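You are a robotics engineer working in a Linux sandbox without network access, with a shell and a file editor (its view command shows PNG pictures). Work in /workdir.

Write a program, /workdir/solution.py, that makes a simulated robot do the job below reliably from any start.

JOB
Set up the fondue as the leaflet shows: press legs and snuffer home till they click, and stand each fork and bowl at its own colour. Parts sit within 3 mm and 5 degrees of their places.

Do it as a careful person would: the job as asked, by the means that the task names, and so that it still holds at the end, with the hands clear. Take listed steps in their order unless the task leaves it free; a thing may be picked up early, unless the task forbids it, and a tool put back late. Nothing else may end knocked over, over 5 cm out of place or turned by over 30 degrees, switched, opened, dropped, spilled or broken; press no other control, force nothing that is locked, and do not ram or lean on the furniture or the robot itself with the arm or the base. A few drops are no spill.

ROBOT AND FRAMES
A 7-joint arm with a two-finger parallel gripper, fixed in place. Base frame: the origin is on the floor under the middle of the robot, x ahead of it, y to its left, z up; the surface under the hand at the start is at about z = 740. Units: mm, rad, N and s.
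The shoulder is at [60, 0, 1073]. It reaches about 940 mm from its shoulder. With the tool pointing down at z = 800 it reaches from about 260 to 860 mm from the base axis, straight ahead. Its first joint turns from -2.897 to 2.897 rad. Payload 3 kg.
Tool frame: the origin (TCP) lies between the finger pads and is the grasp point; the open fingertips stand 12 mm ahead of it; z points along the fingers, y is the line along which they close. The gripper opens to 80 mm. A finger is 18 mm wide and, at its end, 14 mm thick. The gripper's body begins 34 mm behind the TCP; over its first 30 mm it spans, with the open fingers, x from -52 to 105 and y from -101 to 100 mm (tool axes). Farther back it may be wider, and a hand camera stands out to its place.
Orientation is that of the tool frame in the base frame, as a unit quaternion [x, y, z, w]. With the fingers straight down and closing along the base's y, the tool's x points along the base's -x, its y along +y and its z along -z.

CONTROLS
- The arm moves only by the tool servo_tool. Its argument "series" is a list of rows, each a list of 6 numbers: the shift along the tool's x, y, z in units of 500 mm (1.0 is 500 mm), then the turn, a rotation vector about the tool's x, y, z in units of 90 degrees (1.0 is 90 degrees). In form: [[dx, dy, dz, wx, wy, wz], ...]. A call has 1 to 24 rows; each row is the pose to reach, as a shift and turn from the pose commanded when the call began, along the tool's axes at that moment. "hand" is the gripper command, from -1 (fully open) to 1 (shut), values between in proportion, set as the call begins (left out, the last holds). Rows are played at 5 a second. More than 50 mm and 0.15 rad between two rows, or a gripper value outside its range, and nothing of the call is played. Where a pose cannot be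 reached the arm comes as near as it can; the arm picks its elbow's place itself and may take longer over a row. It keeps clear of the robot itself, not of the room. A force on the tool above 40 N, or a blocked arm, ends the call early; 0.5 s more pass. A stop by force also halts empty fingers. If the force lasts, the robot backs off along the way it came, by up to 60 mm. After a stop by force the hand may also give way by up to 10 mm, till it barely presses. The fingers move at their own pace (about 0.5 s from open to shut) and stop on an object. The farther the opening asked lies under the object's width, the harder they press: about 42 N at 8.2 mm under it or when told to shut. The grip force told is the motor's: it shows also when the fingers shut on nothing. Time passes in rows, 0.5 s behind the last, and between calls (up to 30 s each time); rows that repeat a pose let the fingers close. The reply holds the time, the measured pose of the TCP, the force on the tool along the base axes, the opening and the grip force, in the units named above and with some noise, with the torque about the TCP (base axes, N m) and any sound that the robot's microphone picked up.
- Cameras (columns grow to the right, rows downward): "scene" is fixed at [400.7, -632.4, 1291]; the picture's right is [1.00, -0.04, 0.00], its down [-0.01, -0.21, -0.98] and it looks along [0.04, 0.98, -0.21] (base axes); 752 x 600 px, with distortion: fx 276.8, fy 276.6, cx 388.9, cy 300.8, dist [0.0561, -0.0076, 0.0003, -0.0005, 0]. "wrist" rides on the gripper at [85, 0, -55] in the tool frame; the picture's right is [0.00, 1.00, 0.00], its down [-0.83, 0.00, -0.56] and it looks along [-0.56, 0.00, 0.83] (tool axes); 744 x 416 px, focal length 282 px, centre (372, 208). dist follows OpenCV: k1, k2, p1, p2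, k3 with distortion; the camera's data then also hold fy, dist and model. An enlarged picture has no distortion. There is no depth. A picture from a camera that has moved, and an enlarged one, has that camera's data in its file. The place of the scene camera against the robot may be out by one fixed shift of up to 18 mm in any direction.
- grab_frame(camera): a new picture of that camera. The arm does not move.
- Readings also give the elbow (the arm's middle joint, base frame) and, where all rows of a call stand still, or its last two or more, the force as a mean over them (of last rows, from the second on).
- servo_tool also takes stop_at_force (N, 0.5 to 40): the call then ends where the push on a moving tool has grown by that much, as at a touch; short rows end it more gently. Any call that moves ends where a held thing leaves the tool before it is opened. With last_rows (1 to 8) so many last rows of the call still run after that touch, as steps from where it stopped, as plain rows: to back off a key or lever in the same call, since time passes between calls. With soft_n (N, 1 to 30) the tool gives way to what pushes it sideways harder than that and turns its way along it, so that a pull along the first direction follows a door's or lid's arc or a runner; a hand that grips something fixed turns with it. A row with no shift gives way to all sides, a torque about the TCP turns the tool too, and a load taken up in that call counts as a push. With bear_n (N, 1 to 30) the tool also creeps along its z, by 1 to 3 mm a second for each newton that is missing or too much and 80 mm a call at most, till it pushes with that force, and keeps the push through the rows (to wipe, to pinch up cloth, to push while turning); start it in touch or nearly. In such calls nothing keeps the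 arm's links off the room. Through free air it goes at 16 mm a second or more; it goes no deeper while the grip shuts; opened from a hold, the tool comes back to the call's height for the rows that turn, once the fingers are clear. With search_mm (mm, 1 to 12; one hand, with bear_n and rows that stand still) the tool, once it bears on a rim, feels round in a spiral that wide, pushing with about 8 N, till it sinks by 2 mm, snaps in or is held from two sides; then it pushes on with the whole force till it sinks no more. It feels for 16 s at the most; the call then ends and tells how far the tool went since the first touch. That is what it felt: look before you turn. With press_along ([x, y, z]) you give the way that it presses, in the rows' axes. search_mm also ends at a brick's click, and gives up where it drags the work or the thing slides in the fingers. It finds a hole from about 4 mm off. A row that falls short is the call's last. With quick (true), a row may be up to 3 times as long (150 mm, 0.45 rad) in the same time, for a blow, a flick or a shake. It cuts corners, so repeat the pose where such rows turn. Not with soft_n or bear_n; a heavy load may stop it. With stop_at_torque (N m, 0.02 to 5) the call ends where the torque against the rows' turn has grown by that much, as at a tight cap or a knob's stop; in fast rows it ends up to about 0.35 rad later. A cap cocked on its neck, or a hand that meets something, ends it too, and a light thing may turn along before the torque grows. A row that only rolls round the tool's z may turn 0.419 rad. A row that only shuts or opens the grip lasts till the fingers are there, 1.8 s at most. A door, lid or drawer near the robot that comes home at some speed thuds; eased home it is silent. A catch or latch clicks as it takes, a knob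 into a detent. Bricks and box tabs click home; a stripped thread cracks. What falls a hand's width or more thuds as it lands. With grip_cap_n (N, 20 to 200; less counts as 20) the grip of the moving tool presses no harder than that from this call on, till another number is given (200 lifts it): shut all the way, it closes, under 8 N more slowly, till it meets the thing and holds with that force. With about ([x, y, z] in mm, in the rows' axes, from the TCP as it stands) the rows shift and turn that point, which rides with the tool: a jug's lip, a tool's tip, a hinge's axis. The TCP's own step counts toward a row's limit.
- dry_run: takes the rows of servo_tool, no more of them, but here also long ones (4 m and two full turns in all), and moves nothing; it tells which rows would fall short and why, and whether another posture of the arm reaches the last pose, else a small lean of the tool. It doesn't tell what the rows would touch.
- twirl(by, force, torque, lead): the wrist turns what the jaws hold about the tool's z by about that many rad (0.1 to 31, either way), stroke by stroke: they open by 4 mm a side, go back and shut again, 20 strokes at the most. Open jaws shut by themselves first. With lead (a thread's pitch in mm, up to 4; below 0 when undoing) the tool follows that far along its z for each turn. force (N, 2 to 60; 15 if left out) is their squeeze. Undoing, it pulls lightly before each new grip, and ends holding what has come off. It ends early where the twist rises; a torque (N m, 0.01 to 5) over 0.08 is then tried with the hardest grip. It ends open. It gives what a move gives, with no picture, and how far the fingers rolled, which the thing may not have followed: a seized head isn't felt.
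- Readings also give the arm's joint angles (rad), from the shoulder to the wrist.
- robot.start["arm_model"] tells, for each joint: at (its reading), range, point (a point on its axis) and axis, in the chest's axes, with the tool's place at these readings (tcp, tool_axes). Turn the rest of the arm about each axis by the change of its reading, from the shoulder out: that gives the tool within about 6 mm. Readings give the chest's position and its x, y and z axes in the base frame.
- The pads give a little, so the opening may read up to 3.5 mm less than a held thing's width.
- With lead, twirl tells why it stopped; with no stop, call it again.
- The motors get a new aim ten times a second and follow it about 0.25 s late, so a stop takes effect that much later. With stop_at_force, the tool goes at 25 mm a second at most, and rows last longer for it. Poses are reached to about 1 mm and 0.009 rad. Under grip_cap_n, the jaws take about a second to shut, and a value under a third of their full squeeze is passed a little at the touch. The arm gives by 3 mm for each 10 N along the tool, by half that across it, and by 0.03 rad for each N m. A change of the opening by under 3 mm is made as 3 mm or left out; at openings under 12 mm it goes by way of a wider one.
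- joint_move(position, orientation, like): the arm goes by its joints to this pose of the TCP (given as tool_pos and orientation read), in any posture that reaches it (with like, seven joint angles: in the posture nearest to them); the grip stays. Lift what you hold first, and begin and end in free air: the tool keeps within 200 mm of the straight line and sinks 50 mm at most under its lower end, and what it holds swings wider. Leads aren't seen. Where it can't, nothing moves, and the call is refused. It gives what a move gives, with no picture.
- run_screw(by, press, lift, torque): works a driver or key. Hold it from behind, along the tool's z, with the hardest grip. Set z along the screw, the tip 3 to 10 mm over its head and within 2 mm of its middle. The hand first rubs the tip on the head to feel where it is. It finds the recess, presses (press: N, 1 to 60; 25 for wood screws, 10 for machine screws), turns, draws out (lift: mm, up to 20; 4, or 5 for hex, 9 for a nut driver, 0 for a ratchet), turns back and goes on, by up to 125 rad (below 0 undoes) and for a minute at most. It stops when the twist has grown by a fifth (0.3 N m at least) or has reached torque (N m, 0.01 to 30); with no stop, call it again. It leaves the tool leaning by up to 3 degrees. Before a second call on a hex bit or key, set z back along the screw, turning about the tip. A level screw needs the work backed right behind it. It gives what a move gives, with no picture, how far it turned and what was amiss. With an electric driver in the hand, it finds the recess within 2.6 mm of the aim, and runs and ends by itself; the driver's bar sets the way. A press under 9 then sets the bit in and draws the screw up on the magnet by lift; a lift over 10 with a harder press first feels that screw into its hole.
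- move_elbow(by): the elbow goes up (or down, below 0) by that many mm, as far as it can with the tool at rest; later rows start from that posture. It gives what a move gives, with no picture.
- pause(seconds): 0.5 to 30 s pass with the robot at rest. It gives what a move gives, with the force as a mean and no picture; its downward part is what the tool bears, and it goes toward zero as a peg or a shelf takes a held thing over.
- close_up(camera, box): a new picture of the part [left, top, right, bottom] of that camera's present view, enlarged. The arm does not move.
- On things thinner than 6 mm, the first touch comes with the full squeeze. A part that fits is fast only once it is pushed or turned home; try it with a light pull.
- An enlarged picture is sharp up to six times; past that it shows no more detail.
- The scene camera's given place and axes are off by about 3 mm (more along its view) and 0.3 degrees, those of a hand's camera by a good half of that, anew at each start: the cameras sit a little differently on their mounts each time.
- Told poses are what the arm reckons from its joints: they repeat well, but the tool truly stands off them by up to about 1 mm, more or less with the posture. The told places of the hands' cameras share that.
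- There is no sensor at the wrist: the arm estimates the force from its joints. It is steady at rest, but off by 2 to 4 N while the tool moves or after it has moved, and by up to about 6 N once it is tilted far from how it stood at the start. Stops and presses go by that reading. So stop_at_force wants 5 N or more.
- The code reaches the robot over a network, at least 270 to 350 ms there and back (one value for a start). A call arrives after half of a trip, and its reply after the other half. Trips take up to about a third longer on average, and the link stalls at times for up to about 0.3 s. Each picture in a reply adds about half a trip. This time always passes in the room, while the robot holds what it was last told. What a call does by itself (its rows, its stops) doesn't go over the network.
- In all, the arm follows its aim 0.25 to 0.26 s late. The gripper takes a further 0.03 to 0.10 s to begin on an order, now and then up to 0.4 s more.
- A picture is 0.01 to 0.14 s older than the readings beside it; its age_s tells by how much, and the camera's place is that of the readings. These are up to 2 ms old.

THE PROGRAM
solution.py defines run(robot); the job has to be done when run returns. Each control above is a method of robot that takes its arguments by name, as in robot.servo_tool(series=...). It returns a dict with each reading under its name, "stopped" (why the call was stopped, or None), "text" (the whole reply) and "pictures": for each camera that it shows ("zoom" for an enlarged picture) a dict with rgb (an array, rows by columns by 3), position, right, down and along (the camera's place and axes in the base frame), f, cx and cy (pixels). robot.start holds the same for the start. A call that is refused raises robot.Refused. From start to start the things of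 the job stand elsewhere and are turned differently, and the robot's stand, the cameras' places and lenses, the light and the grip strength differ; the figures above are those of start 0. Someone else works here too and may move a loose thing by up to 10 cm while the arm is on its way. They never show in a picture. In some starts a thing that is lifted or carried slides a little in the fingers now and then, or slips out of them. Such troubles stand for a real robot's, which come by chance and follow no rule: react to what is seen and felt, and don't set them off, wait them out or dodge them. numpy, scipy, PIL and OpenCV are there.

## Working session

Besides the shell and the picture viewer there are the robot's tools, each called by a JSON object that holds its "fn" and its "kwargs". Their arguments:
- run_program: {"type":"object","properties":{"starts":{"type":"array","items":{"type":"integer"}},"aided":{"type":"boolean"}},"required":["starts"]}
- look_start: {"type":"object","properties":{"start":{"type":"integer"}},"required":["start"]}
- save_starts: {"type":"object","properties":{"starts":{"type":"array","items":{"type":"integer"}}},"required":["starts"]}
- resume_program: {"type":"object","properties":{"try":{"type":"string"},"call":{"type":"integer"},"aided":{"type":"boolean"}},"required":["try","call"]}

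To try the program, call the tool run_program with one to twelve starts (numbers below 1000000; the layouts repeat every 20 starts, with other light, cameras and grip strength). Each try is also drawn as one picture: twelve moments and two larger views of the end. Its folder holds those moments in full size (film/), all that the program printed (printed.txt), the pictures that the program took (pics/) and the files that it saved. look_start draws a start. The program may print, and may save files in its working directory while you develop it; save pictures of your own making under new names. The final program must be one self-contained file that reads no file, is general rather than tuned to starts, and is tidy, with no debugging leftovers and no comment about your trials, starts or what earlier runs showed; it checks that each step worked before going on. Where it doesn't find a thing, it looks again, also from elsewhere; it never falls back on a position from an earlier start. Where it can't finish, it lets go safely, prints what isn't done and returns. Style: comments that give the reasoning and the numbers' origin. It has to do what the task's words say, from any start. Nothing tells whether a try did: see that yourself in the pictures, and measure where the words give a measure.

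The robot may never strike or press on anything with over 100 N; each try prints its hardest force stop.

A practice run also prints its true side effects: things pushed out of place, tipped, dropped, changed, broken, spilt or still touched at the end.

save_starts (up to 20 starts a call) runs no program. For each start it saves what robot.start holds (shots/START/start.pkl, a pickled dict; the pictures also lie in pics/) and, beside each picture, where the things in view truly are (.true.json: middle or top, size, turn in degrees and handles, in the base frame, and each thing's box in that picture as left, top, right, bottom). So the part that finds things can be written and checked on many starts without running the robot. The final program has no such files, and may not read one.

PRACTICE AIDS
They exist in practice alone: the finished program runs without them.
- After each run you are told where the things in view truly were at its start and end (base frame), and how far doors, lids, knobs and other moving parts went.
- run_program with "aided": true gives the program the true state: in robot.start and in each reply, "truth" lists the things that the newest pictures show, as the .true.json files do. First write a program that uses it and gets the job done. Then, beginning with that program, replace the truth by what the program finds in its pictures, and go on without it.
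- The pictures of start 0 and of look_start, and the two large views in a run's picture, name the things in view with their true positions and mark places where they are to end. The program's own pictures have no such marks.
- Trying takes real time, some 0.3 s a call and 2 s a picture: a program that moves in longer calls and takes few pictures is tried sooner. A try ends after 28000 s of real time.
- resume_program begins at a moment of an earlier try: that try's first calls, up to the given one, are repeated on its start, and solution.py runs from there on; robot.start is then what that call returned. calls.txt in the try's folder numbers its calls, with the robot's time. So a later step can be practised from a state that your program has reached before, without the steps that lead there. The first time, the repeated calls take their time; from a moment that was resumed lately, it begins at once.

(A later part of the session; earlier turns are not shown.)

```bash
cd /workdir; cat src/f_job.py | sed -n 1,400p
```

```text
# ---------------------------------------------------------------------------------------------
# The job
# ---------------------------------------------------------------------------------------------

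HOVER = 70  # from this far above a grip, the part is in the middle of the wrist camera's picture
HIGH = TABLE + 380  # joint moves sink 50 mm at most, and the leaflet's top is 280 over the table
JUMP = 1.0  # the cost of changing the arm's posture
AWKWARD = 10  # a plan that costs more than this comes very near a joint's limit or another thing

# tool: its pose in the part's frame; pick, place: the tool at both ends; way: the carry between
# (empty for righting a fork); relay: whether it ends on a tray instead of at the seat.
Plan = namedtuple("Plan", "cost grip tool pick way place relay", defaults=[None] * 6)


def course(plan):
    return [plan.pick, *plan.way, plan.place]


def leave(part, grip):
    """How far the hand rises until its fingertips, at most 15 mm under the TCP, clear the part."""
    return part.shape.height - grip.tool[2, 3] + 25


def load(part, tool, gap):
    """The hand and the part in it, as points in the tool frame."""
    return np.vstack([HAND, finger_points(gap), carried(inv(tool), part.shape.hull)])


def across_points(tool):
    """Whether the fingers close within 12 degrees of a fork's y axis."""
    return abs(tool[0, 1]) < 0.2


class Job:
    def __init__(self, robot):
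        self.arm = Arm(robot)
        self.chain, self.scene = self.arm.chain, Scene(self.arm.chain.shoulder)
        self.board = self.scene.board
        self.held = None  # the pose of the part in the fingers, in the tool frame
        self.taken_from = None  # that part's pose when it was taken
        self.way_back = []  # the carry that led to where the hand is, reversed
        self.trim = 0.0  # how far towards the tool's x a fork has to seem to lean to be plumb

    # -- Getting about -------------------------------------------------------------------------

    def staging(self, T):
        """A pose high over T, at a distance from the shoulder where the arm has postures to
        choose from."""
        out = (carried(T, (0, 0, -207)) - self.chain.shoulder) * (1, 1, 0)
        return at_height(shifted(T, unit(out) * np.clip(norm(out), 400, 560) - out), HIGH)

    def arrival(self, relief, start, onward=(), shunned=()):
        """The cost of coming to start in a posture that lasts through the onward poses, and the
        joint move (pose, posture) that is needed for it, if any."""
        def way_from(T):
            return [T, *relief.travel(T, start), *onward]

        def allowed(q):
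            return np.all([np.ones(len(q)), *(norm(q - old, axis=1) > 0.4 for old in shunned)], 0)

        chain, now, cost = self.chain, self.arm.joints[None], np.inf
        if allowed(now)[0]:
            cost = strain(chain.follow(now, way_from(self.arm.aim), relief)[1])[0]
        if cost > JUMP:
            # Postures that suit the way's end are followed backwards to its beginning.
            way = way_from(self.staging(start))
            q, slack = chain.postures(way[-1][None], 64, relief, varied=True)
            q, least = chain.follow(q, way[::-1], relief)
            q = q[(slack >= 0) & (least >= 0) & allowed(q)]
            if len(q):
                # Postures far from the joints' middles tend to leave no way on afterwards.
                costs = (JUMP + strain(chain.follow(q, way, relief)[1])
                         + 0.03 * abs(q - now).sum(1) + 0.15 * abs(q[:, 0]))
                if costs.min() < cost:
                    return costs.min(), (way[0], q[costs.argmin()])
        return cost, None

    def ascend(self, relief):
        """Up into free air, since joint moves don't heed the room. Close to the shoulder the
        present posture may not get there straight: it steps aside, or goes back as it came."""
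        arm, here, back = self.arm, self.arm.aim, self.way_back
        self.way_back = []
        down = tool_pose(here[:3, 3], bearing(here[:3, 1]) - 90 * DEG)
        axis = pose(self.chain.shoulder)
        asides = [self.staging(axis @ spin(a) @ inv(axis) @ T)
                  for T in (here, down) for a in (0, 0.4, -0.4, 0.8, -0.8)]
        for top in (HIGH,) if back else (HIGH, HIGH - 50, HIGH - 100):
            for aside in (*asides, here):
                way = relief.travel(here, at_height(aside, top))
                if (self.chain.follow(arm.joints[None], [here, *way], relief)[1][0] >= 0
                        and arm.reaches(way)):
                    return arm.travel(way)
        if not back:
            raise Mishap("the arm finds no way up")
        arm.travel(back)
        return self.ascend(relief)

    def go(self, goal, onward=()):
        """Takes the empty hand to goal. The robot's own dry run has the last word on a way; and a
        joint move may be refused, or end in another posture than was asked."""
        arm, relief, shunned = self.arm, self.scene.relief(), []
        for _ in range(6):
            cost, jump = self.arrival(relief, goal, onward, shunned)
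            if np.isinf(cost):
                break
            if jump:
                self.ascend(relief)
                try:
                    arm.jump(*jump)
                except arm.robot.Refused:
                    shunned.append(jump[1])
                    continue
            way = relief.travel(arm.aim, goal)
            slack = self.chain.follow(arm.joints[None], [arm.aim, *way, *onward], relief)[1]
            if strain(slack)[0] < cost + 2 and arm.reaches([*way, *onward]):
                self.way_back = []
                return arm.travel(way)
            shunned += [arm.joints, jump[1]] if jump else [arm.joints]
        raise Mishap("the arm finds no posture for it")

    def pose_costs(self, relief, poses, gap, floor=TRAY):
        """For each tool pose, what it costs in room for the hand and in strain on the arm."""
        costs = relief.tightness(poses, gap, floor)
        # The fingers close about level, and point down or sideways.
        costs[(abs(poses[:, 2, 1]) > 0.3) | (poses[:, 2, 2] > -0.15)] = np.inf
        free = np.isfinite(costs)
        if free.any():
            slack = self.chain.postures(poses[free], 8, relief)[1].reshape(-1, 8).max(1)
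            costs[free] += 0.5 * strain(slack)
        return costs

    def look_at(self, target, distance, facing=None, tilt=-20):
        """Points the wrist camera at the target, if possible from this distance, towards this
        bearing and with this tilt of the tool in degrees (at -34 it looks straight down)."""
        relief, poses, costs = self.scene.relief(), [], []
        for a in np.arange(0, 360, 15) * DEG:
            for change in (0, -12, 12, 24):
                T = tool_pose(target, a, (tilt + change) * DEG)
                # A little before the picture's middle, as the fingers hide its far side.
                poses.append(shifted(T, target - carried(T @ self.arm.mount,
                                                         (0, -0.12 * distance, distance))))
                costs.append(abs(change) / 20 + (0.4 * apart(T, self.arm.aim)[1] if facing is None
                                                 else 2 * abs(wrapped(a - facing))))
        poses = np.array(poses)
        costs, best = costs + self.pose_costs(relief, poses, 80), (np.inf, 0)
        for i in np.argsort(costs)[:10]:
            if costs[i] < best[0]:
                best = min(best, (costs[i] + self.arrival(relief, poses[i])[0], i))
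        if best[0] > AWKWARD and distance < 380:
            return self.look_at(target, distance + 60, facing, tilt)
        if np.isinf(best[0]):
            raise Mishap("there is no place to look from")
        return self.go(poses[best[1]])

    # -- Finding things ------------------------------------------------------------------------

    def board_in(self, view):
        """The board's pose, or None: first its round edge, then the turn at which the rest fits."""
        ahead = view.eye + view.camera[:3, 2] * (TABLE - view.eye[2]) / view.camera[2, 2]
        best = (None, 1.2 * MATCH)
        for T in sweep(view, BOARD_EDGE, [pose(UP * TABLE)], ahead, 400, 4, 3):
            T = max((T @ spin(a * DEG) for a in range(0, 360, 3)),
                    key=lambda T: scores(view, BOARD, T, stacked(grid(8, 2.7)), 2.7).max())
            best = max(best, self.scene.refined([view], self.board, T, ROUGH), key=lambda f: f[1])
        return best[0]

    def find_board(self):
        """Looks from where the arm stands, then from high up in a fan of directions."""
        for degrees in (None, 25, 0, 50, -25, 75, -50):
            if degrees is not None:
                a = degrees * DEG
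                T = tool_pose(self.chain.shoulder * (1, 1, 0) + 450 * heading(a) + UP * HIGH,
                              a, -12 * DEG)
                with suppress(self.arm.robot.Refused):
                    self.arm.jump(T, (a, -0.2, 0, 2.1, 0, 0.9, 0))
            self.board.pose = self.board_in(self.arm.view())
            if self.board.pose is not None:
                return
        raise Mishap("the board is nowhere to be seen")

    def look_at_board(self, side=0):
        self.look_at(self.board.middle + UP * 60, 300, bearing(self.board.pose[:3, 1]) + side)

    def find_board_again(self):
        for side in (0, 1, -1):
            self.look_at_board(side)
            view = self.arm.view()
            if self.see_base(view, self.board) > MATCH:
                return
            if (T := self.board_in(view)) is not None:
                self.scene.shift(self.board, T)

    def study_board(self):
        """Views from four sides give the camera's mount, the board's pose and its colours. They
        are taken anew if the board is moved between them."""
        ahead = bearing(self.board.pose[:3, 1])
        for _ in range(3):
            views = []
            for side, tilt in ((0, -32), (75, -8), (0, 8), (-75, -8)):
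                self.look_at(self.board.middle, 250, ahead + side * DEG, tilt)
                views.append(self.arm.view())
            self.board.pose, value = self.scene.refined(views, self.board, self.board.pose, ROUGH)
            if min(value, self.see_base(views[0], self.board)) > 0.7 * MATCH:
                break
            self.find_board_again()
        self.board.pose, self.arm.mount = calibrated(views, self.board.pose, self.arm.told_mount)
        tubes = places_by_colour(views, self.board.pose, TUBES, np.vstack(
            [circle(0, 0, 75, 7.2, 8)[0], np.outer((50, 56, 62), UP)]), FORK_COLOURS)
        coasters = places_by_colour(views, self.board.pose, COASTERS,
                                    circle(0, 0, 25, 31.2, 24)[0], BOWL_COLOURS)
        self.scene.parts = make_parts(self.board, tubes, coasters)

    def pick_out(self, view, parts, centre, reach, anyhow, least):
        """Notes those of the parts that match better than least in the view. Gives the places of
        the doubtful matches, the best first."""
        doubts = []
        for part in parts:
            if part.pose is None:
                found = self.scene.candidates(view, part, centre, reach, anyhow)
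                if found and found[0][1] > least:
                    part.pose, part.untouched = found[0][0], not anyhow
                    if part.untouched and part.packed is LEG_IN_CUP:
                        self.scene.fittings.append(Thing("cup", CUP, part.pose))
                else:
                    doubts += [(value, carried(T, part.shape.hull)) for T, value in found]
        return [hull for value, hull in sorted(doubts, key=lambda d: -d[0]) if value > 0.5 * MATCH]

    def hunt(self, parts, centre, reach, anyhow=False):
        """Looks over a round patch, from one side after another, until the parts are found; gives
        the last view. The surroundings of doubtful matches are enlarged and searched again."""
        centre, facing = np.r_[centre[:2], self.board.pose[2, 3] + CLUTTER], None
        for _ in range(2 if anyhow else 3):
            self.look_at(centre, 1.5 * reach, facing)
            facing, enlarged = bearing(-self.arm.tool[:3, 0]) + 120 * DEG, []
            view = self.arm.view()
            for hull in self.pick_out(view, parts, centre, reach, anyhow, SURE):
                middle = hull.mean(0)
                if (len(enlarged) < 3 and any(part.pose is None for part in parts)
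                        and all(norm(middle - other) > 45 for other in enlarged)):
                    enlarged.append(middle)
                    view = self.arm.view(np.vstack([hull, circle(*middle, 70, 8)[0]]))
                    self.pick_out(view, parts, middle, 90, anyhow, 1.1 * MATCH)
            if all(part.pose is not None for part in parts):
                break
        return view

    def survey(self):
        """The parts lie on two trays, one on either side of the board."""
        stove, table_ware = self.scene.parts[:8], self.scene.parts[8:]
        for parts, side in ((table_ware[::-1], -1), (stove[::-1], 1)):
            self.hunt(parts, carried(self.board.pose, (310 * side, -20, 0)), 220)
        self.scene.floor_spots = [part.pose for part in stove if part.pose is not None
                                  and part.shape in (BURNER, SNUFFER, POT)]
        # The legs are all alike: the nearest is taken first, which frees the others.
        legs = [part for part in stove if part.shape is LEG and part.pose is not None]
        for leg, T in zip(legs, sorted((leg.pose for leg in legs), key=lambda T: norm(T[:2, 3]))):
            leg.pose = T

    def find(self, part):
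        """Looks for a part that was moved or dropped: near its last place, then everywhere; in
        each patch first resting as it was laid out, then in any way."""
        patches = [(carried(self.board.pose, (x, y, 0)), 190) for x, y in (
            (250, -60), (-250, -60), (400, 80), (-400, 80), (0, 0))]
        if part.last_pose is not None:
            last = carried(part.last_pose, part.shape.probe)
            patches = [(last, 135), *sorted(patches, key=lambda patch: norm(patch[0] - last))]
            if norm(last[:2] - self.scene.seat(part)[:2, 3]) < 30:
                part.pose = self.scene.seat(part, part.last_pose)
                with suppress(Mishap):
                    self.look_at(part.middle, 190, tilt=-8)
                    self.check(part, lambda part: False)
                    part.last_pose = None
                    return True
        part.pose, part.disproved = None, []
        for (centre, reach), anyhow in product(patches, (False, True)):
            for _ in range(3):
                with suppress(Mishap):
                    view = self.hunt([part], centre, reach, anyhow)
                    if part.pose is not None and self.confirm(part, view):
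                        part.last_pose = None
                        return True
                if part.pose is None:
                    break
                part.disproved.append(part.middle)
                part.pose = None
        print(f"{part.name}: it is nowhere to be seen")
        return False

    def confirm(self, part, first):
        """A second view, across the first, gives the part's height and tilt, or disproves it."""
        self.look_at(part.middle, 190, bearing(first.camera[:3, 2]) + 90 * DEG, -8)
        views = [first, self.arm.view(np.vstack([part.hull - 20 * UP, part.hull + 20 * UP]))]
        ray = unit(part.middle - first.eye)
        across = unit(np.cross(ray, first.camera[:3, 0]))
        T, value = self.scene.refined(
            views, part, part.pose, (1.5, 1.5, 10, 0.1, 0.1, 0.05), part.loose,
            pose(carried(part.pose, part.shape.probe), np.c_[across, np.cross(ray, across), ray]))
        if part.untouched:
            level = self.scene.refined(views, part, part.pose, LEVEL, part.loose)
            part.untouched = level[1] > value - 0.05
            T, value = level if part.untouched else (T, value)
        if value > MATCH:
            part.pose = T
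        return value > MATCH

    # -- One part's cycle ----------------------------------------------------------------------

    def plan(self, part, target):
        """The cheapest grip, turn at the start and turn at the target, with the carry between."""
        relief, best = self.scene.relief(part), Plan(np.inf)
        floor = min(TRAY, part.hull[:, 2].min() - self.board.pose[2, 3])
        for grip in sorted(part.grips, key=lambda grip: grip.cost):
            if grip.cost > best.cost - 0.3:
                break
            picks, places = (T @ part.spins @ grip.tool for T in (part.pose, target))
            costs = self.pose_costs(relief, picks, grip.opening, floor)
            if np.isinf(costs).all():
                continue
            costs += [0.1 * apart(T, self.arm.aim)[1]
                      + sum(apart(T, old)[1] < 0.4 for old in part.failed_picks) for T in picks]
            cosines = (np.einsum("iab,jab->ij", picks[:, :3, :3], places[:, :3, :3]) - 1) / 2
            costs = (costs[:, None] + self.pose_costs(relief, places, grip.width + 8)
                     + grip.cost + 0.3 * np.arccos(np.clip(cosines, -1, 1)))
            cloud = load(part, grip.tool, grip.width)
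            for trial in range(16):
                i, j = np.unravel_index(costs.argmin(), costs.shape)
                if not costs[i, j] < best.cost - 0.3 or (trial > 5 and best.grip):
                    break
                carries = relief.carries(picks[i], places[j], cloud, leave(part, grip))
                for effort, way in carries[:4]:
                    if costs[i, j] + effort < best.cost - 0.3:
                        plan = Plan(0, grip, part.spins[i] @ grip.tool, picks[i], way, places[j])
                        cost = (costs[i, j] + effort + self.arrival(
                            relief, shifted(plan.pick, UP * HOVER), course(plan))[0])
                        if cost < best.cost:
                            best = plan._replace(cost=cost)
                near = [np.cos(2 * np.pi * (np.arange(part.folds) - k) / part.folds) > 0.85
                        for k in (i, j)]
                costs[np.ix_(*near)] = np.inf
        return best

    def replan(self, part, plan):
        """The carry from here on, and its end, for a part that has slid in the fingers."""
        arm, relief, tool = self.arm, self.scene.relief(part), inv(self.held)
        places = plan.place @ inv(plan.tool) @ part.spins @ tool
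        costs = (self.pose_costs(relief, places, plan.grip.width + 8)
                 + [3 * apart(T, plan.place)[1] for T in places])
        for place in places[np.argsort(costs)[:min(np.isfinite(costs).sum(), 10)]]:
            for _, way in relief.carries(arm.aim, place, load(part, tool, arm.gap),
                                         leave(part, plan.grip)):
                if self.chain.follow(arm.joints[None], [arm.aim, *way, place], relief)[1][0] >= 0:
                    return plan._replace(tool=tool, way=way, place=place)
        raise Mishap("it has slid too far in the fingers")

    def relay(self, part, bound):
        """A plan for setting the part down where another has left room, if that carry and the one
        from there to the seat both cost less than bound."""
        now, spots = part.pose, []
        for spot in self.scene.vacant_spots(part):
            part.pose = spot
            spots.append((self.plan(part, self.scene.seat(part)).cost, spot))
        part.pose = now
        for cost, spot in sorted(spots, key=lambda option: option[0]):
            if cost < bound:
                plan = self.plan(part, spot)
                if plan.cost < bound:
                    return plan._replace(relay=True)
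        return None

    def righting_plan(self, part):
        """A grip from above on the end of a fork in its tube, best across the line through its
        points. Where a neighbour leaves no room for that, another grip serves to turn that line
        along the row of tubes, so that the fork can lean across the row."""
        relief, best = self.scene.relief(part), Plan(np.inf)
        if lean(part.pose) > 5.6 * DEG:  # it can lean so far only across that line
            part.pose = part.pose @ spin(wrapped(bearing(part.pose[2]) + 90 * DEG, np.pi))
        seat = self.scene.seat(part, part.pose)
        outwards = bearing(seat[:3, :3].T @ (seat[:3, 3] - self.board.middle))
        turned = seat @ spin(wrapped(outwards + 90 * DEG, np.pi))
        for angle in np.add.outer((0, 10, -10, 45, -45, 90), (0, 180)).ravel() * DEG:
            tool = tool_pose(UP * 201, angle)
            grip = Grip(abs(np.sin(angle)) * 6 if across_points(tool) else 6, tool, 12, 24)
            pick, place = part.pose @ tool, (seat if across_points(tool) else turned) @ tool
            hidden = ~in_sight(carried(seat, np.outer(range(60, 210, 10), UP)),
                               carried(place, CAMERA), self.scene.things(part))
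            cost = (grip.cost + 0.1 * apart(pick, self.arm.aim)[1] + 3 * hidden.mean()
                    + self.pose_costs(relief, np.array([pick, place]), grip.opening).sum())
            if cost < best.cost:
                cost += self.arrival(relief, shifted(pick, UP * HOVER), [pick, place])[0]
            if cost < best.cost:
                best = Plan(cost, grip, tool, pick, [], place)
        return best

    def take(self, part, plan):
        """Looks from above and again from between the fingers, since it may have been moved. So
        may a neighbour, into the hand's way."""
        arm, views = self.arm, []
```

```bash
cd /workdir; cat src/f_job.py | sed -n 400,780p
```

```text
        def seen(shape, doubt, least, enlarged=False):
            views.append(arm.view(part.hull if enlarged else None))
            if self.in_tube(part):
                return self.seen_at_seat(part, views)
            T, value = self.scene.refined(
                views, part, part.pose, doubt * np.array(LEVEL if part.untouched else ASKEW),
                LEG_IN_CUP if part.untouched and part.shape is LEG else shape)
            part.pose = T if value > least else part.pose
            return value > least or not enlarged and seen(shape, doubt, 0.9 * least, True)

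        self.go(shifted(plan.pick, UP * HOVER), course(plan))
        if not seen(part.shape, 1, MATCH):
            raise Lost("it is not where it was")
        if not part.failed_picks and (other := self.scene.gone(views[0], plan.pick[:3, 3])):
            other.lose()
            self.find(other)
            raise Mishap(f"the {other.name} beside it has been moved")
        arm.correct(shifted(part.pose @ plan.tool, UP * HOVER), 1.2)
        for by, pace in ((HOVER - 25, 15), (25, 3)):
            goal = arm.aim[2, 3] - by
            if arm.lower(by, pace, hand=hand_for(plan.grip.opening)):
                if arm.aim[2, 3] - goal > 7 or by > 25:
                    raise Lost("the fingers met something")
                arm.rise(1)
        if not seen(part.in_hand, 0.5, 0.7 * MATCH):
            raise Lost("it is not between the fingers")
        arm.correct(at_height(part.pose @ plan.tool, arm.tool[2, 3]), 0.9)
        self.pinch(part, plan)

    def pinch(self, part, plan):
        arm = self.arm
        arm.fingers(0)
        if not -4 < arm.gap - plan.grip.width < 2 or arm.gap < 0.8:
            raise Lost(f"the fingers closed to {arm.gap:.0f} mm")
        # The fingers centre the part between them.
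        self.held, self.taken_from = inv(arm.tool) @ part.pose, part.pose
        self.held[1, 3] -= (self.held @ plan.tool)[1, 3]
        part.untouched = False

    def lift(self, part, plan):
        """Rises to the carry's height, and gives the plan that suits the part as it then hangs."""
        arm, before = self.arm, carried(self.held, part.shape.hull)
        arm.move([at_height(arm.aim, plan.way[0][2, 3])], 15)
        self.see_slid(part)
        if norm(carried(self.held, part.shape.hull) - before, axis=1).max() > 6:
            plan = self.replan(part, plan)
            arm.move(plan.way[:1], 15)
        return plan

    def bring(self, part, plan):
        """Up, across and down are separate calls, because the arm cuts corners within one."""
        arm = self.arm
        arm.move(plan.way[1:], 30)
        above = arm.aim[2, 3] - plan.place[2, 3] - part.entry - 12
        if above > 4 and arm.lower(above, 10):
            arm.rise(8)

    def see_held(self, view, part, guesses=()):
        """Measures how the part sits in the fingers, and gives the score. Their pads fix it across
        the gap; along them it may have slid and pitched, but that has to match clearly better to
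        be believed."""
        others, frame, shape = self.scene.things(part), view.tool, part.in_hand
        close, wide = (1, 0.4, 1, 0.01, 0.015, 0.01), (3, 0.5, 4, 0.03, 0.06, 0.04)
        found = [match([view], shape, frame @ self.held, close, others, frame),
                 *(match([view], shape, T, wide, others, frame)
                   for T in (frame @ self.held, *guesses))]
        values = np.array([score(view, shape, T, others) for T in found])
        best = (values - [0.08 + 0.004 * apart(T, found[0])[0] if i else 0
                          for i, T in enumerate(found)]).argmax()
        if values[best] > 0.8 * MATCH:
            self.held = inv(frame) @ found[best]
        part.pose = frame @ self.held
        return values[best]

    def see_slid(self, part):
        """As see_held, but in a whole picture, which shows the part however far it has slid."""
        view = self.arm.view()
        return self.see_held(view, part, slides(view, part.in_hand, view.tool @ self.held,
                                                self.scene.things(part)))

    def see_base(self, view, base):
        """Measures a thing that carries others anew, since even the board slides under a few
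        newtons, and gives the score."""
        T, value = self.scene.refined([view], base, base.pose, (1.5, 1.5, 0.4, 1e-4, 1e-4, 0.004))
        if value > 0.7 * MATCH:
            self.scene.shift(base, T)
        return value

    def align(self, part, height):
        """Brings the part over its seat. Part and seat are measured in the same picture, so most
        of the arm's and the camera's errors cancel."""
        arm, scene = self.arm, self.scene
        for _ in range(4):
            part.pose = arm.tool @ self.held
            around = carried(scene.seat(part), circle(0, 0, part.entry, 25, 8)[0])
            view = arm.view(np.vstack([part.hull, around]))
            if self.see_held(view, part) < MATCH and self.see_slid(part) < 0.9 * MATCH:
                raise Mishap("it can't be made out in the fingers")
            if self.see_base(view, part.base) < MATCH / 2:
                raise SeatLost("its seat is not where it was")
            goal = shifted(scene.seat(part, part.pose), UP * height)
            distance, angle = apart(part.pose, at_height(goal, part.pose[2, 3]))
            arm.correct(goal @ inv(self.held), 0.55, self.held[:3, 3])
            if distance < 3 and angle < 2 * DEG:
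                return

    def put(self, part):
        """Feels the part down into its seat and presses it home if it is one that clicks."""
        arm = self.arm

        def above():
            return (arm.tool @ self.held)[2, 3] - self.scene.seat(part)[2, 3]

        for _ in range(3):
            self.align(part, part.entry + 10)
            clicks = arm.clicks
            # The arm gives 2 mm before it feels 7 N, so the aim lies under the seat.
            touched = arm.lower(above() + 6, 2)
            if part.clicks and above() < part.entry - 1.5:
                for force in (20, 33):
                    if arm.clicks == clicks:
                        arm.lower(above() + 18, 2, force)
            if arm.clicks > clicks if part.clicks else touched and above() < 3:
                return
            arm.rise(part.entry + 10 - above(), 10)
        raise Mishap("it does not go into its seat")

    def tip_over(self, part):
        """A fork that is let go from the side nearly always topples onto its tube's rim, across
        the line through its two points. A little lean chooses the side with more room."""
        foot = at_height(self.arm.tool @ self.held, self.scene.seat(part)[2, 3] + 0.5)
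        tops = np.array([carried(fork.pose if self.in_tube(fork) else self.scene.seat(fork),
                                 UP * 210) for fork in self.scene.forks if fork is not part])
        goal = max((foot @ pose(axes=turn((angle * DEG, 0, 0))) for angle in (-2, 2)),
                   key=lambda T: norm(tops - carried(T, UP * 210), axis=1).min())
        self.arm.move([goal @ inv(self.held)], 4)

    def centre_fork(self, part, plan):
        """Lifts a fork that is held by its end off the tube's floor, and holds it plumb in the
        tube's middle. From its end, only its place across the gap can be seen well."""
        arm, like = self.arm, plan.place @ inv(plan.tool)
        arm.rise(2)
        for angle in (0.012, 0.0035, 0.0035, 0.0035):
            goal = shifted(self.scene.seat(part, like), UP * 1.5)
            goal[:3, :3] = turn(-self.trim * arm.tool[:3, 1]) @ goal[:3, :3]
            arm.correct(goal @ inv(self.held), 0.8, self.held[:3, 3], angle)
            part.pose = arm.tool @ self.held
            view = arm.view(part.hull)
            self.see_base(view, self.board)
            like = part.pose = self.scene.refined(
                [view], part, part.pose, (0.1, 0.4, 0.5, 0.01, 1e-3, 1e-3), frame=view.tool)[0]
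            self.held = inv(view.tool) @ part.pose
            if (norm((part.pose - self.scene.seat(part))[:2, 3]) < 1.2
                    and norm((arm.tool @ self.held - goal)[:3, 2]) < 0.0035):
                break

    def followed_pad(self, part):
        """Opens the fingers in two steps. Gives the direction in which the fork leans after a pad,
        or None if it stays clear of both."""
        arm = self.arm
        for opening in (17, 22):
            if abs(arm.gap - opening) > 2:
                arm.fingers(opening)
            if not self.seen_at_seat(part, [self.seat_view(part)]):
                raise Lost("it is not between the fingers")
            x, y, _ = carried(inv(arm.tool) @ part.pose, UP * 201)
            if abs(y) > (arm.gap - 12) / 2 - 0.8 and abs(x) < 8:
                return np.sign(y) * unit(arm.tool[:3, 1] * (1, 1, 0))
        return None

    def balance(self, part):
        """A toppled fork leans by 6 degrees, more than the task allows. It stays on its points
        only within some 0.3 degrees of plumb, and only if it is set down: a fall of 1 mm rocks it
        over. If it follows a pad when they open, the hand shifts to over its points, and the pads
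        close to 1 mm more than its handle, which stands it up again. Along the pads its lean is
        known only to some 0.3 degrees, so each fall that way shifts the next aim the other way."""
        arm = self.arm
        arm.move([shifted(arm.aim, (self.scene.seat(part) - part.pose)[2, 3] * UP - 0.8 * UP)], 1)
        self.let_go(part, 17)
        side = self.followed_pad(part)
        for _ in range(12):
            if side is not None:
                past_points = (arm.tool[:3, 3] - part.pose[:3, 3]) @ side
                arm.play([shifted(arm.aim, -side * np.clip(past_points, 0.6, 2))] * 2,
                         hand=hand_for(13))
                side = self.followed_pad(part)
        fall = part.pose[:3, 2] @ arm.tool[:3, 0]
        if abs(fall) > DEG:
            self.trim = np.clip(self.trim - np.sign(fall) * 0.12 * DEG, -0.6 * DEG, 0.6 * DEG)

    def let_go(self, part, opening):
        part.pose, self.held = self.arm.tool @ self.held, None
        self.arm.fingers(opening)

    def withdraw(self, part, plan):
        self.arm.rise(leave(part, plan.grip), 15)
        self.way_back = plan.way[::-1]
        if np.isfinite(self.scene.relief().tightness(self.arm.tool[None], 80)[0]):
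            self.arm.fingers(80)

    def is_home(self, part):
        """Within the task's 3 mm and 5 degrees, less what a measurement may be off. The probe,
        high on a fork's handle, tells one that stands from one that rests on its tube's rim."""
        seat, points = self.scene.seat(part, part.pose), [part.shape.middle, part.shape.probe]
        return (norm(carried(part.pose, points) - carried(seat, points), axis=1).max() < 2.7
                and apart(part.pose, seat)[1] < 4.5 * DEG)

    def in_tube(self, part):
        if part.pose is None or part not in self.scene.forks:
            return False
        off = part.pose[:3, 3] - self.scene.seat(part)[:3, 3]
        return norm(off[:2]) < 9 and off[2] < part.entry and lean(part.pose) < 0.2

    def seat_view(self, part):
        """A picture of the part's seat, with room for a fork that leans."""
        around = carried(self.scene.seat(part), circle(0, 0, part.shape.height, 25, 8)[0])
        return self.arm.view(np.vstack([part.hull, around]))

    def seen_at_seat(self, part, views):
        """Whether the views show the part on its seat, well or askew. If so, notes its pose."""
        if part.base is self.board:
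            self.see_base(views[-1], self.board)
        seat = self.scene.seat(part, part.pose)
        T, value = self.scene.refined(views, part, seat, part.play,
                                      frame=pose(carried(seat, part.pivot)))
        if value > MATCH:
            part.pose = T
        return value > MATCH

    def check(self, part, suffices):
        """Looks at the part on its seat; where one view leaves doubt, a second one decides."""
        first = self.seat_view(part)
        if self.seen_at_seat(part, [first]) and (suffices(part) or self.in_tube(part)):
            return suffices(part)
        self.look_at(part.middle, 190, bearing(first.camera[:3, 2]) + 90 * DEG, -8)
        if not self.seen_at_seat(part, [first, self.seat_view(part)]):
            raise Lost("it is not at its seat")
        return suffices(part)

    def set_down(self, part, height, opening):
        """Lowers the tool to about this height, until the part stands, and lets go."""
        self.arm.lower(max(self.arm.aim[2, 3] - height, 0) + 10, 3)
        self.let_go(part, opening)

    def take_back(self, part, plan):
        """A part that is still held goes back the way it came, unless it stands in its tube."""
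        arm = self.arm
        part.pose = arm.tool @ self.held
        if self.in_tube(part) or not plan.way:
            return self.let_go(part, plan.grip.opening)
        way, start = [plan.way[0], *subdivided(plan.way, 30, 0.12)], self.taken_from @ inv(self.held)
        back = way[np.argmin([apart(T, arm.aim)[0] for T in way])::-1]
        height = max(arm.aim[2, 3], way[0][2, 3] + start[2, 3] - plan.pick[2, 3])
        with suppress(Mishap):
            arm.move([at_height(arm.aim, height)], 15)
            arm.move([at_height(T, height) for T in (*back, start)], 30)
        return self.set_down(part, start[2, 3], plan.grip.opening)

    def recover(self, part, plan, mishap):
        """Leaves the hand empty and clear after a mishap."""
        arm = self.arm
        if self.held is not None and arm.gap > 0.8:
            with suppress(Mishap):
                self.take_back(part, plan)
        if self.held is not None:
            part.pose, self.held = arm.tool @ self.held, None
            part.lose()
        if isinstance(mishap, Lost):
            part.lose()
        if plan.grip:
            part.failed_picks.append(plan.pick)
            with suppress(Mishap):
                arm.fingers(max(plan.grip.opening, arm.gap))
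                arm.rise(HOVER, 15)
                arm.fingers(80)
        if isinstance(mishap, SeatLost):
            with suppress(Mishap):
                self.find_board_again()

    def place(self, part, plan):
        """From the grip to where the plan ends, and lets go there."""
        if plan.way:
            self.bring(part, plan)
            if plan.relay:
                return self.set_down(part, plan.place[2, 3], plan.grip.opening)
            self.put(part)
        else:
            self.centre_fork(part, plan)
            if across_points(plan.tool):
                return self.balance(part)
        if part in self.scene.forks:
            self.tip_over(part)
        return self.let_go(part, plan.grip.width + 8)

    def install(self, part, suffices):
        """Goes through the cycle until the part's pose suffices. One that clicks has to have
        been pressed home, however well it seems to sit."""
        for _ in range(10 if self.in_tube(part) else 6):
            plan = Plan(np.inf)
            try:
                if part.pose is None and not self.find(part):
                    return False
                if suffices(part) and not part.clicks:
                    return True
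                plan = (self.righting_plan(part) if self.in_tube(part)
                        else self.plan(part, self.scene.seat(part)))
                if plan.cost > AWKWARD:
                    plan = self.relay(part, plan.cost - 3) or plan
                if not plan.grip:
                    print(f"{part.name}: no grip takes it to its seat")
                    part.lose()  # it gets a new look in the next round
                    return False
                self.take(part, plan)
                if plan.way:
                    plan = self.lift(part, plan)
                self.place(part, plan)
                self.withdraw(part, plan)
                if not plan.relay and self.check(part, suffices):
                    return True
            except (Mishap, self.arm.robot.Refused) as mishap:
                print(f"{part.name}: {mishap}")
                self.recover(part, plan, mishap)
        return False

    def review(self, parts):
        """Later work may have toppled a fork or nudged a bowl or the pot, so these are checked
        again from above. The hand ends there, clear of everything."""
        for part in parts:
            if part.done:
                try:
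                    self.look_at_board()
                    part.done = self.check(part, self.is_home)
                except Mishap:
                    part.lose()

    def work_through(self, parts, suffices):
        """A part that can't be set up is left out, and so is whatever rests on it."""
        for part in parts:
            if not part.done and all(other.done for other in part.needs):
                part.done = self.install(part, suffices) and self.is_home(part)

    def finish(self):
        """Each step of the leaflet gets further rounds before the next one begins. All forks go
        into their tubes before any is righted, the last one first, as it has the most room."""
        stove, forks, bowls = self.scene.parts[:8], self.scene.forks, self.scene.parts[14:]
        for _ in range(3):
            for parts in [stove] * 2 + [forks] * 3 + [bowls] * 2:
                if all(part.done for part in parts):
                    continue
                if parts is forks:
                    self.work_through(forks, self.in_tube)
                    self.work_through(forks[::-1], self.is_home)
                    self.review(forks)
                else:
                    self.work_through(parts, self.is_home)
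            self.review([*bowls, *forks, stove[-1]])
            if all(part.done for part in self.scene.parts):
                return


def run(robot):
    job = Job(robot)
    try:
        job.find_board()
        job.study_board()
        job.survey()
        job.finish()
    except (Mishap, robot.Refused) as mishap:
        print(f"Stopped: {mishap}")
    missing = [part.name for part in job.scene.parts if not part.done]
    if missing or not job.scene.parts:
        print("Not set up:", ", ".join(missing) or "anything")
    else:
        print("The fondue is set up.")
```

```bash
cd /workdir; awk -F'[][ ]' '$2>=1119 && $2<=1270' runs/030_start30/trace.txt | cut -c1-260 | head -70
```

```text
[1119 2311s]    see board v1119 (-0.0 0.0 -0.1 lean 0.0 yaw -0) score 0.85 moved [ 0.   0.  -0.1]
[1119 2311s]    see red fork v1119 (-96.6 67.9 19.7 lean 0.2 yaw 128) score 0.85 moved [ 0.2  0.1 -0.3]
[1119 2311s]   at seat True off [-0.2 -0.1 -0.3] lean 0.2 tip [ 0.2  0.1 -0.3] top in tool [-75.6  95.6  73.4] tcp-tip -95.8
[1119 2311s]   SITS red fork True off [-0.2 -0.1 -0.3]
[1119 2314s] PLAN green bowl (-217.6 74.3 4.1 lean 0.3 yaw 5) 2.2s cost 4.38 grip 0.50 pick (-219.7 71.1 33.2 lean 150.3 yaw -123) end (71.3 -83.6 215.0 lean 150.0 yaw -38) n 2
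[1123 2324s]    see green bowl v1123 (-216.8 75.5 4.1 lean 0.1 yaw 2) score 0.85 moved [ 1.4  0.2 -0. ]
[1127 2330s]    see green bowl v1127 (-216.9 75.2 4.4 lean 0.1 yaw 2) score 0.60 moved [-0.3 -0.1  0.3]
[1128 2332s]   took gap 55.2 held [ 0.  -0.  -0.4]
[1130 2337s]    held green bowl v1130 shift [-1.3  0.4  0. ] turn [-0.2 -1.1 -0.2] score 0.88 (-215.5 77.0 187.2 lean 1.1 yaw 3) WHOLE
[1133 2350s]    held green bowl v1133 shift [ 0.4  0.  -0.3] turn [-0.3 -0.  -0.5] score 0.83 (66.6 -81.3 38.7 lean 1.6 yaw 91) 
[1133 2350s]    see board v1133 (0.1 0.3 0.6 lean 0.0 yaw -0) score 0.79 moved [0.3 0.2 0.6]
[1137 2355s]   aligned off [-0.5  0.2 15.6] lean 0.3
[1138 2359s]     servo_tool STOP stopped in row 10: the force on the tool changed by as much as was asked; t [] z 789.3 gap 55.2
[1138 2359s]   put off [-0.1  0.6  0.9]
[1142 2363s]    see board v1142 (0.1 0.0 -0.2 lean 0.0 yaw 0) score 0.81 moved [ 0.1 -0.  -0.2]
[1142 2364s]    see green bowl v1142 (68.5 -80.9 20.0 lean 0.1 yaw 94) score 0.83 moved [ 0.5 -0.  -0. ]
[1142 2364s]   at seat True off [ 0.5 -0.1 -0. ] lean 0.1
[1142 2364s]   SITS green bowl True off [ 0.5 -0.1 -0. ]
[1142 2365s] PLAN yellow bowl (-212.2 -27.3 3.4 lean 0.1 yaw -7) 1.2s cost 3.30 grip 0.50 pick (-214.5 -30.5 32.4 lean 150.0 yaw -127) end (-1.5 -109.7 81.0 lean 150.0 yaw -113) n 17
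[1146 2371s]    jump err 0.04
[1149 2375s]    see yellow bowl v1149 (-212.1 -24.6 4.1 lean 0.1 yaw -7) score 0.86 moved [2.  1.8 0.7]
[1153 2380s]    see yellow bowl v1153 (-212.1 -24.5 4.3 lean 0.3 yaw -9) score 0.47 moved [0.  0.1 0.2]
[1155 2383s]   took gap 55.2 held [-0.1  0.   0.4]
[1157 2386s]    held yellow bowl v1157 shift [-0.2  0.3 -0.6] turn [ 0.1 -1.3  0.5] score 0.75 (-212.2 -24.2 52.6 lean 1.6 yaw -10) WHOLE
[1158 2391s]     servo_tool STOP stopped in row 8: the held thing left the tool; the commanded pose is now t [] z 821.7 gap 0.0
[1158 2391s] MISHAP in bring stopped in row 8: the held thing left the tool
[1159 2392s]     servo_tool STOP  ['heard: thud'] z 821.7 gap 67.8
[1164 2399s]    cand yellow bowl v1164 0.0s 
[1167 2405s]    jump err 0.02
[1170 2408s]    cand yellow bowl v1170 0.1s 
[1173 2412s]    cand yellow bowl v1173 0.1s 
[1175 2415s]    cand yellow bowl v1175 0.1s 
[1178 2422s]    jump err 0.11
[1181 2429s]    cand yellow bowl v1181 0.1s 
[1184 2432s]    cand yellow bowl v1184 0.1s 
[1187 2437s]    cand yellow bowl v1187 0.1s 
[1190 2441s]    cand yellow bowl v1190 0.1s 
[1192 2443s]    cand yellow bowl v1192 0.1s 
[1195 2450s]    jump err 0.06
[1198 2452s]    cand yellow bowl v1198 0.1s 
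[1203 2459s]    cand yellow bowl v1203 0.1s 
[1206 2463s]    cand yellow bowl v1206 0.1s 
[1209 2468s]    cand yellow bowl v1209 0.1s 
[1211 2470s]    cand yellow bowl v1211 0.1s 
[1214 2477s]    jump err 0.16
[1217 2479s]    cand yellow bowl v1217 0.3s 
[1220 2488s]    jump err 0.04
[1223 2490s]    cand yellow bowl v1223 0.1s 
[1225 2492s]    cand yellow bowl v1225 0.1s 
[1227 2494s]    cand yellow bowl v1227 0.1s 
[1229 2496s]    cand yellow bowl v1229 0.1s 
[1231 2499s]    cand yellow bowl v1231 0.1s 
[1236 2506s]    cand yellow bowl v1236 0.1s 
[1239 2513s]    jump err 0.18
[1242 2515s]    cand yellow bowl v1242 0.1s 
[1245 2519s]    cand yellow bowl v1245 0.1s 
[1247 2522s]    cand yellow bowl v1247 0.1s 
[1250 2526s]    cand yellow bowl v1250 0.1s 
[1253 2530s]    cand yellow bowl v1253 0.1s 
[1256 2537s]    jump err 0.21
[1259 2539s]    cand yellow bowl v1259 0.1s 
[1262 2544s]    cand yellow bowl v1262 0.1s 
[1264 2547s]    cand yellow bowl v1264 0.2s 
[1267 2552s]    cand yellow bowl v1267 0.1s 
[1267 2552s] PLAN red bowl (-207.6 -124.5 3.9 lean 0.0 yaw 2) NONE 0.6s
[1267 2553s] PLAN red bowl (398.3 -120.7 3.7 lean 0.4 yaw 1) NONE 0.5s
[1267 2553s] PLAN red bowl (397.4 -30.8 3.7 lean 0.0 yaw -2) NONE 0.5s
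[1267 2554s] PLAN red bowl (261.6 80.4 4.0 lean 0.2 yaw 0) NONE 0.4s
```

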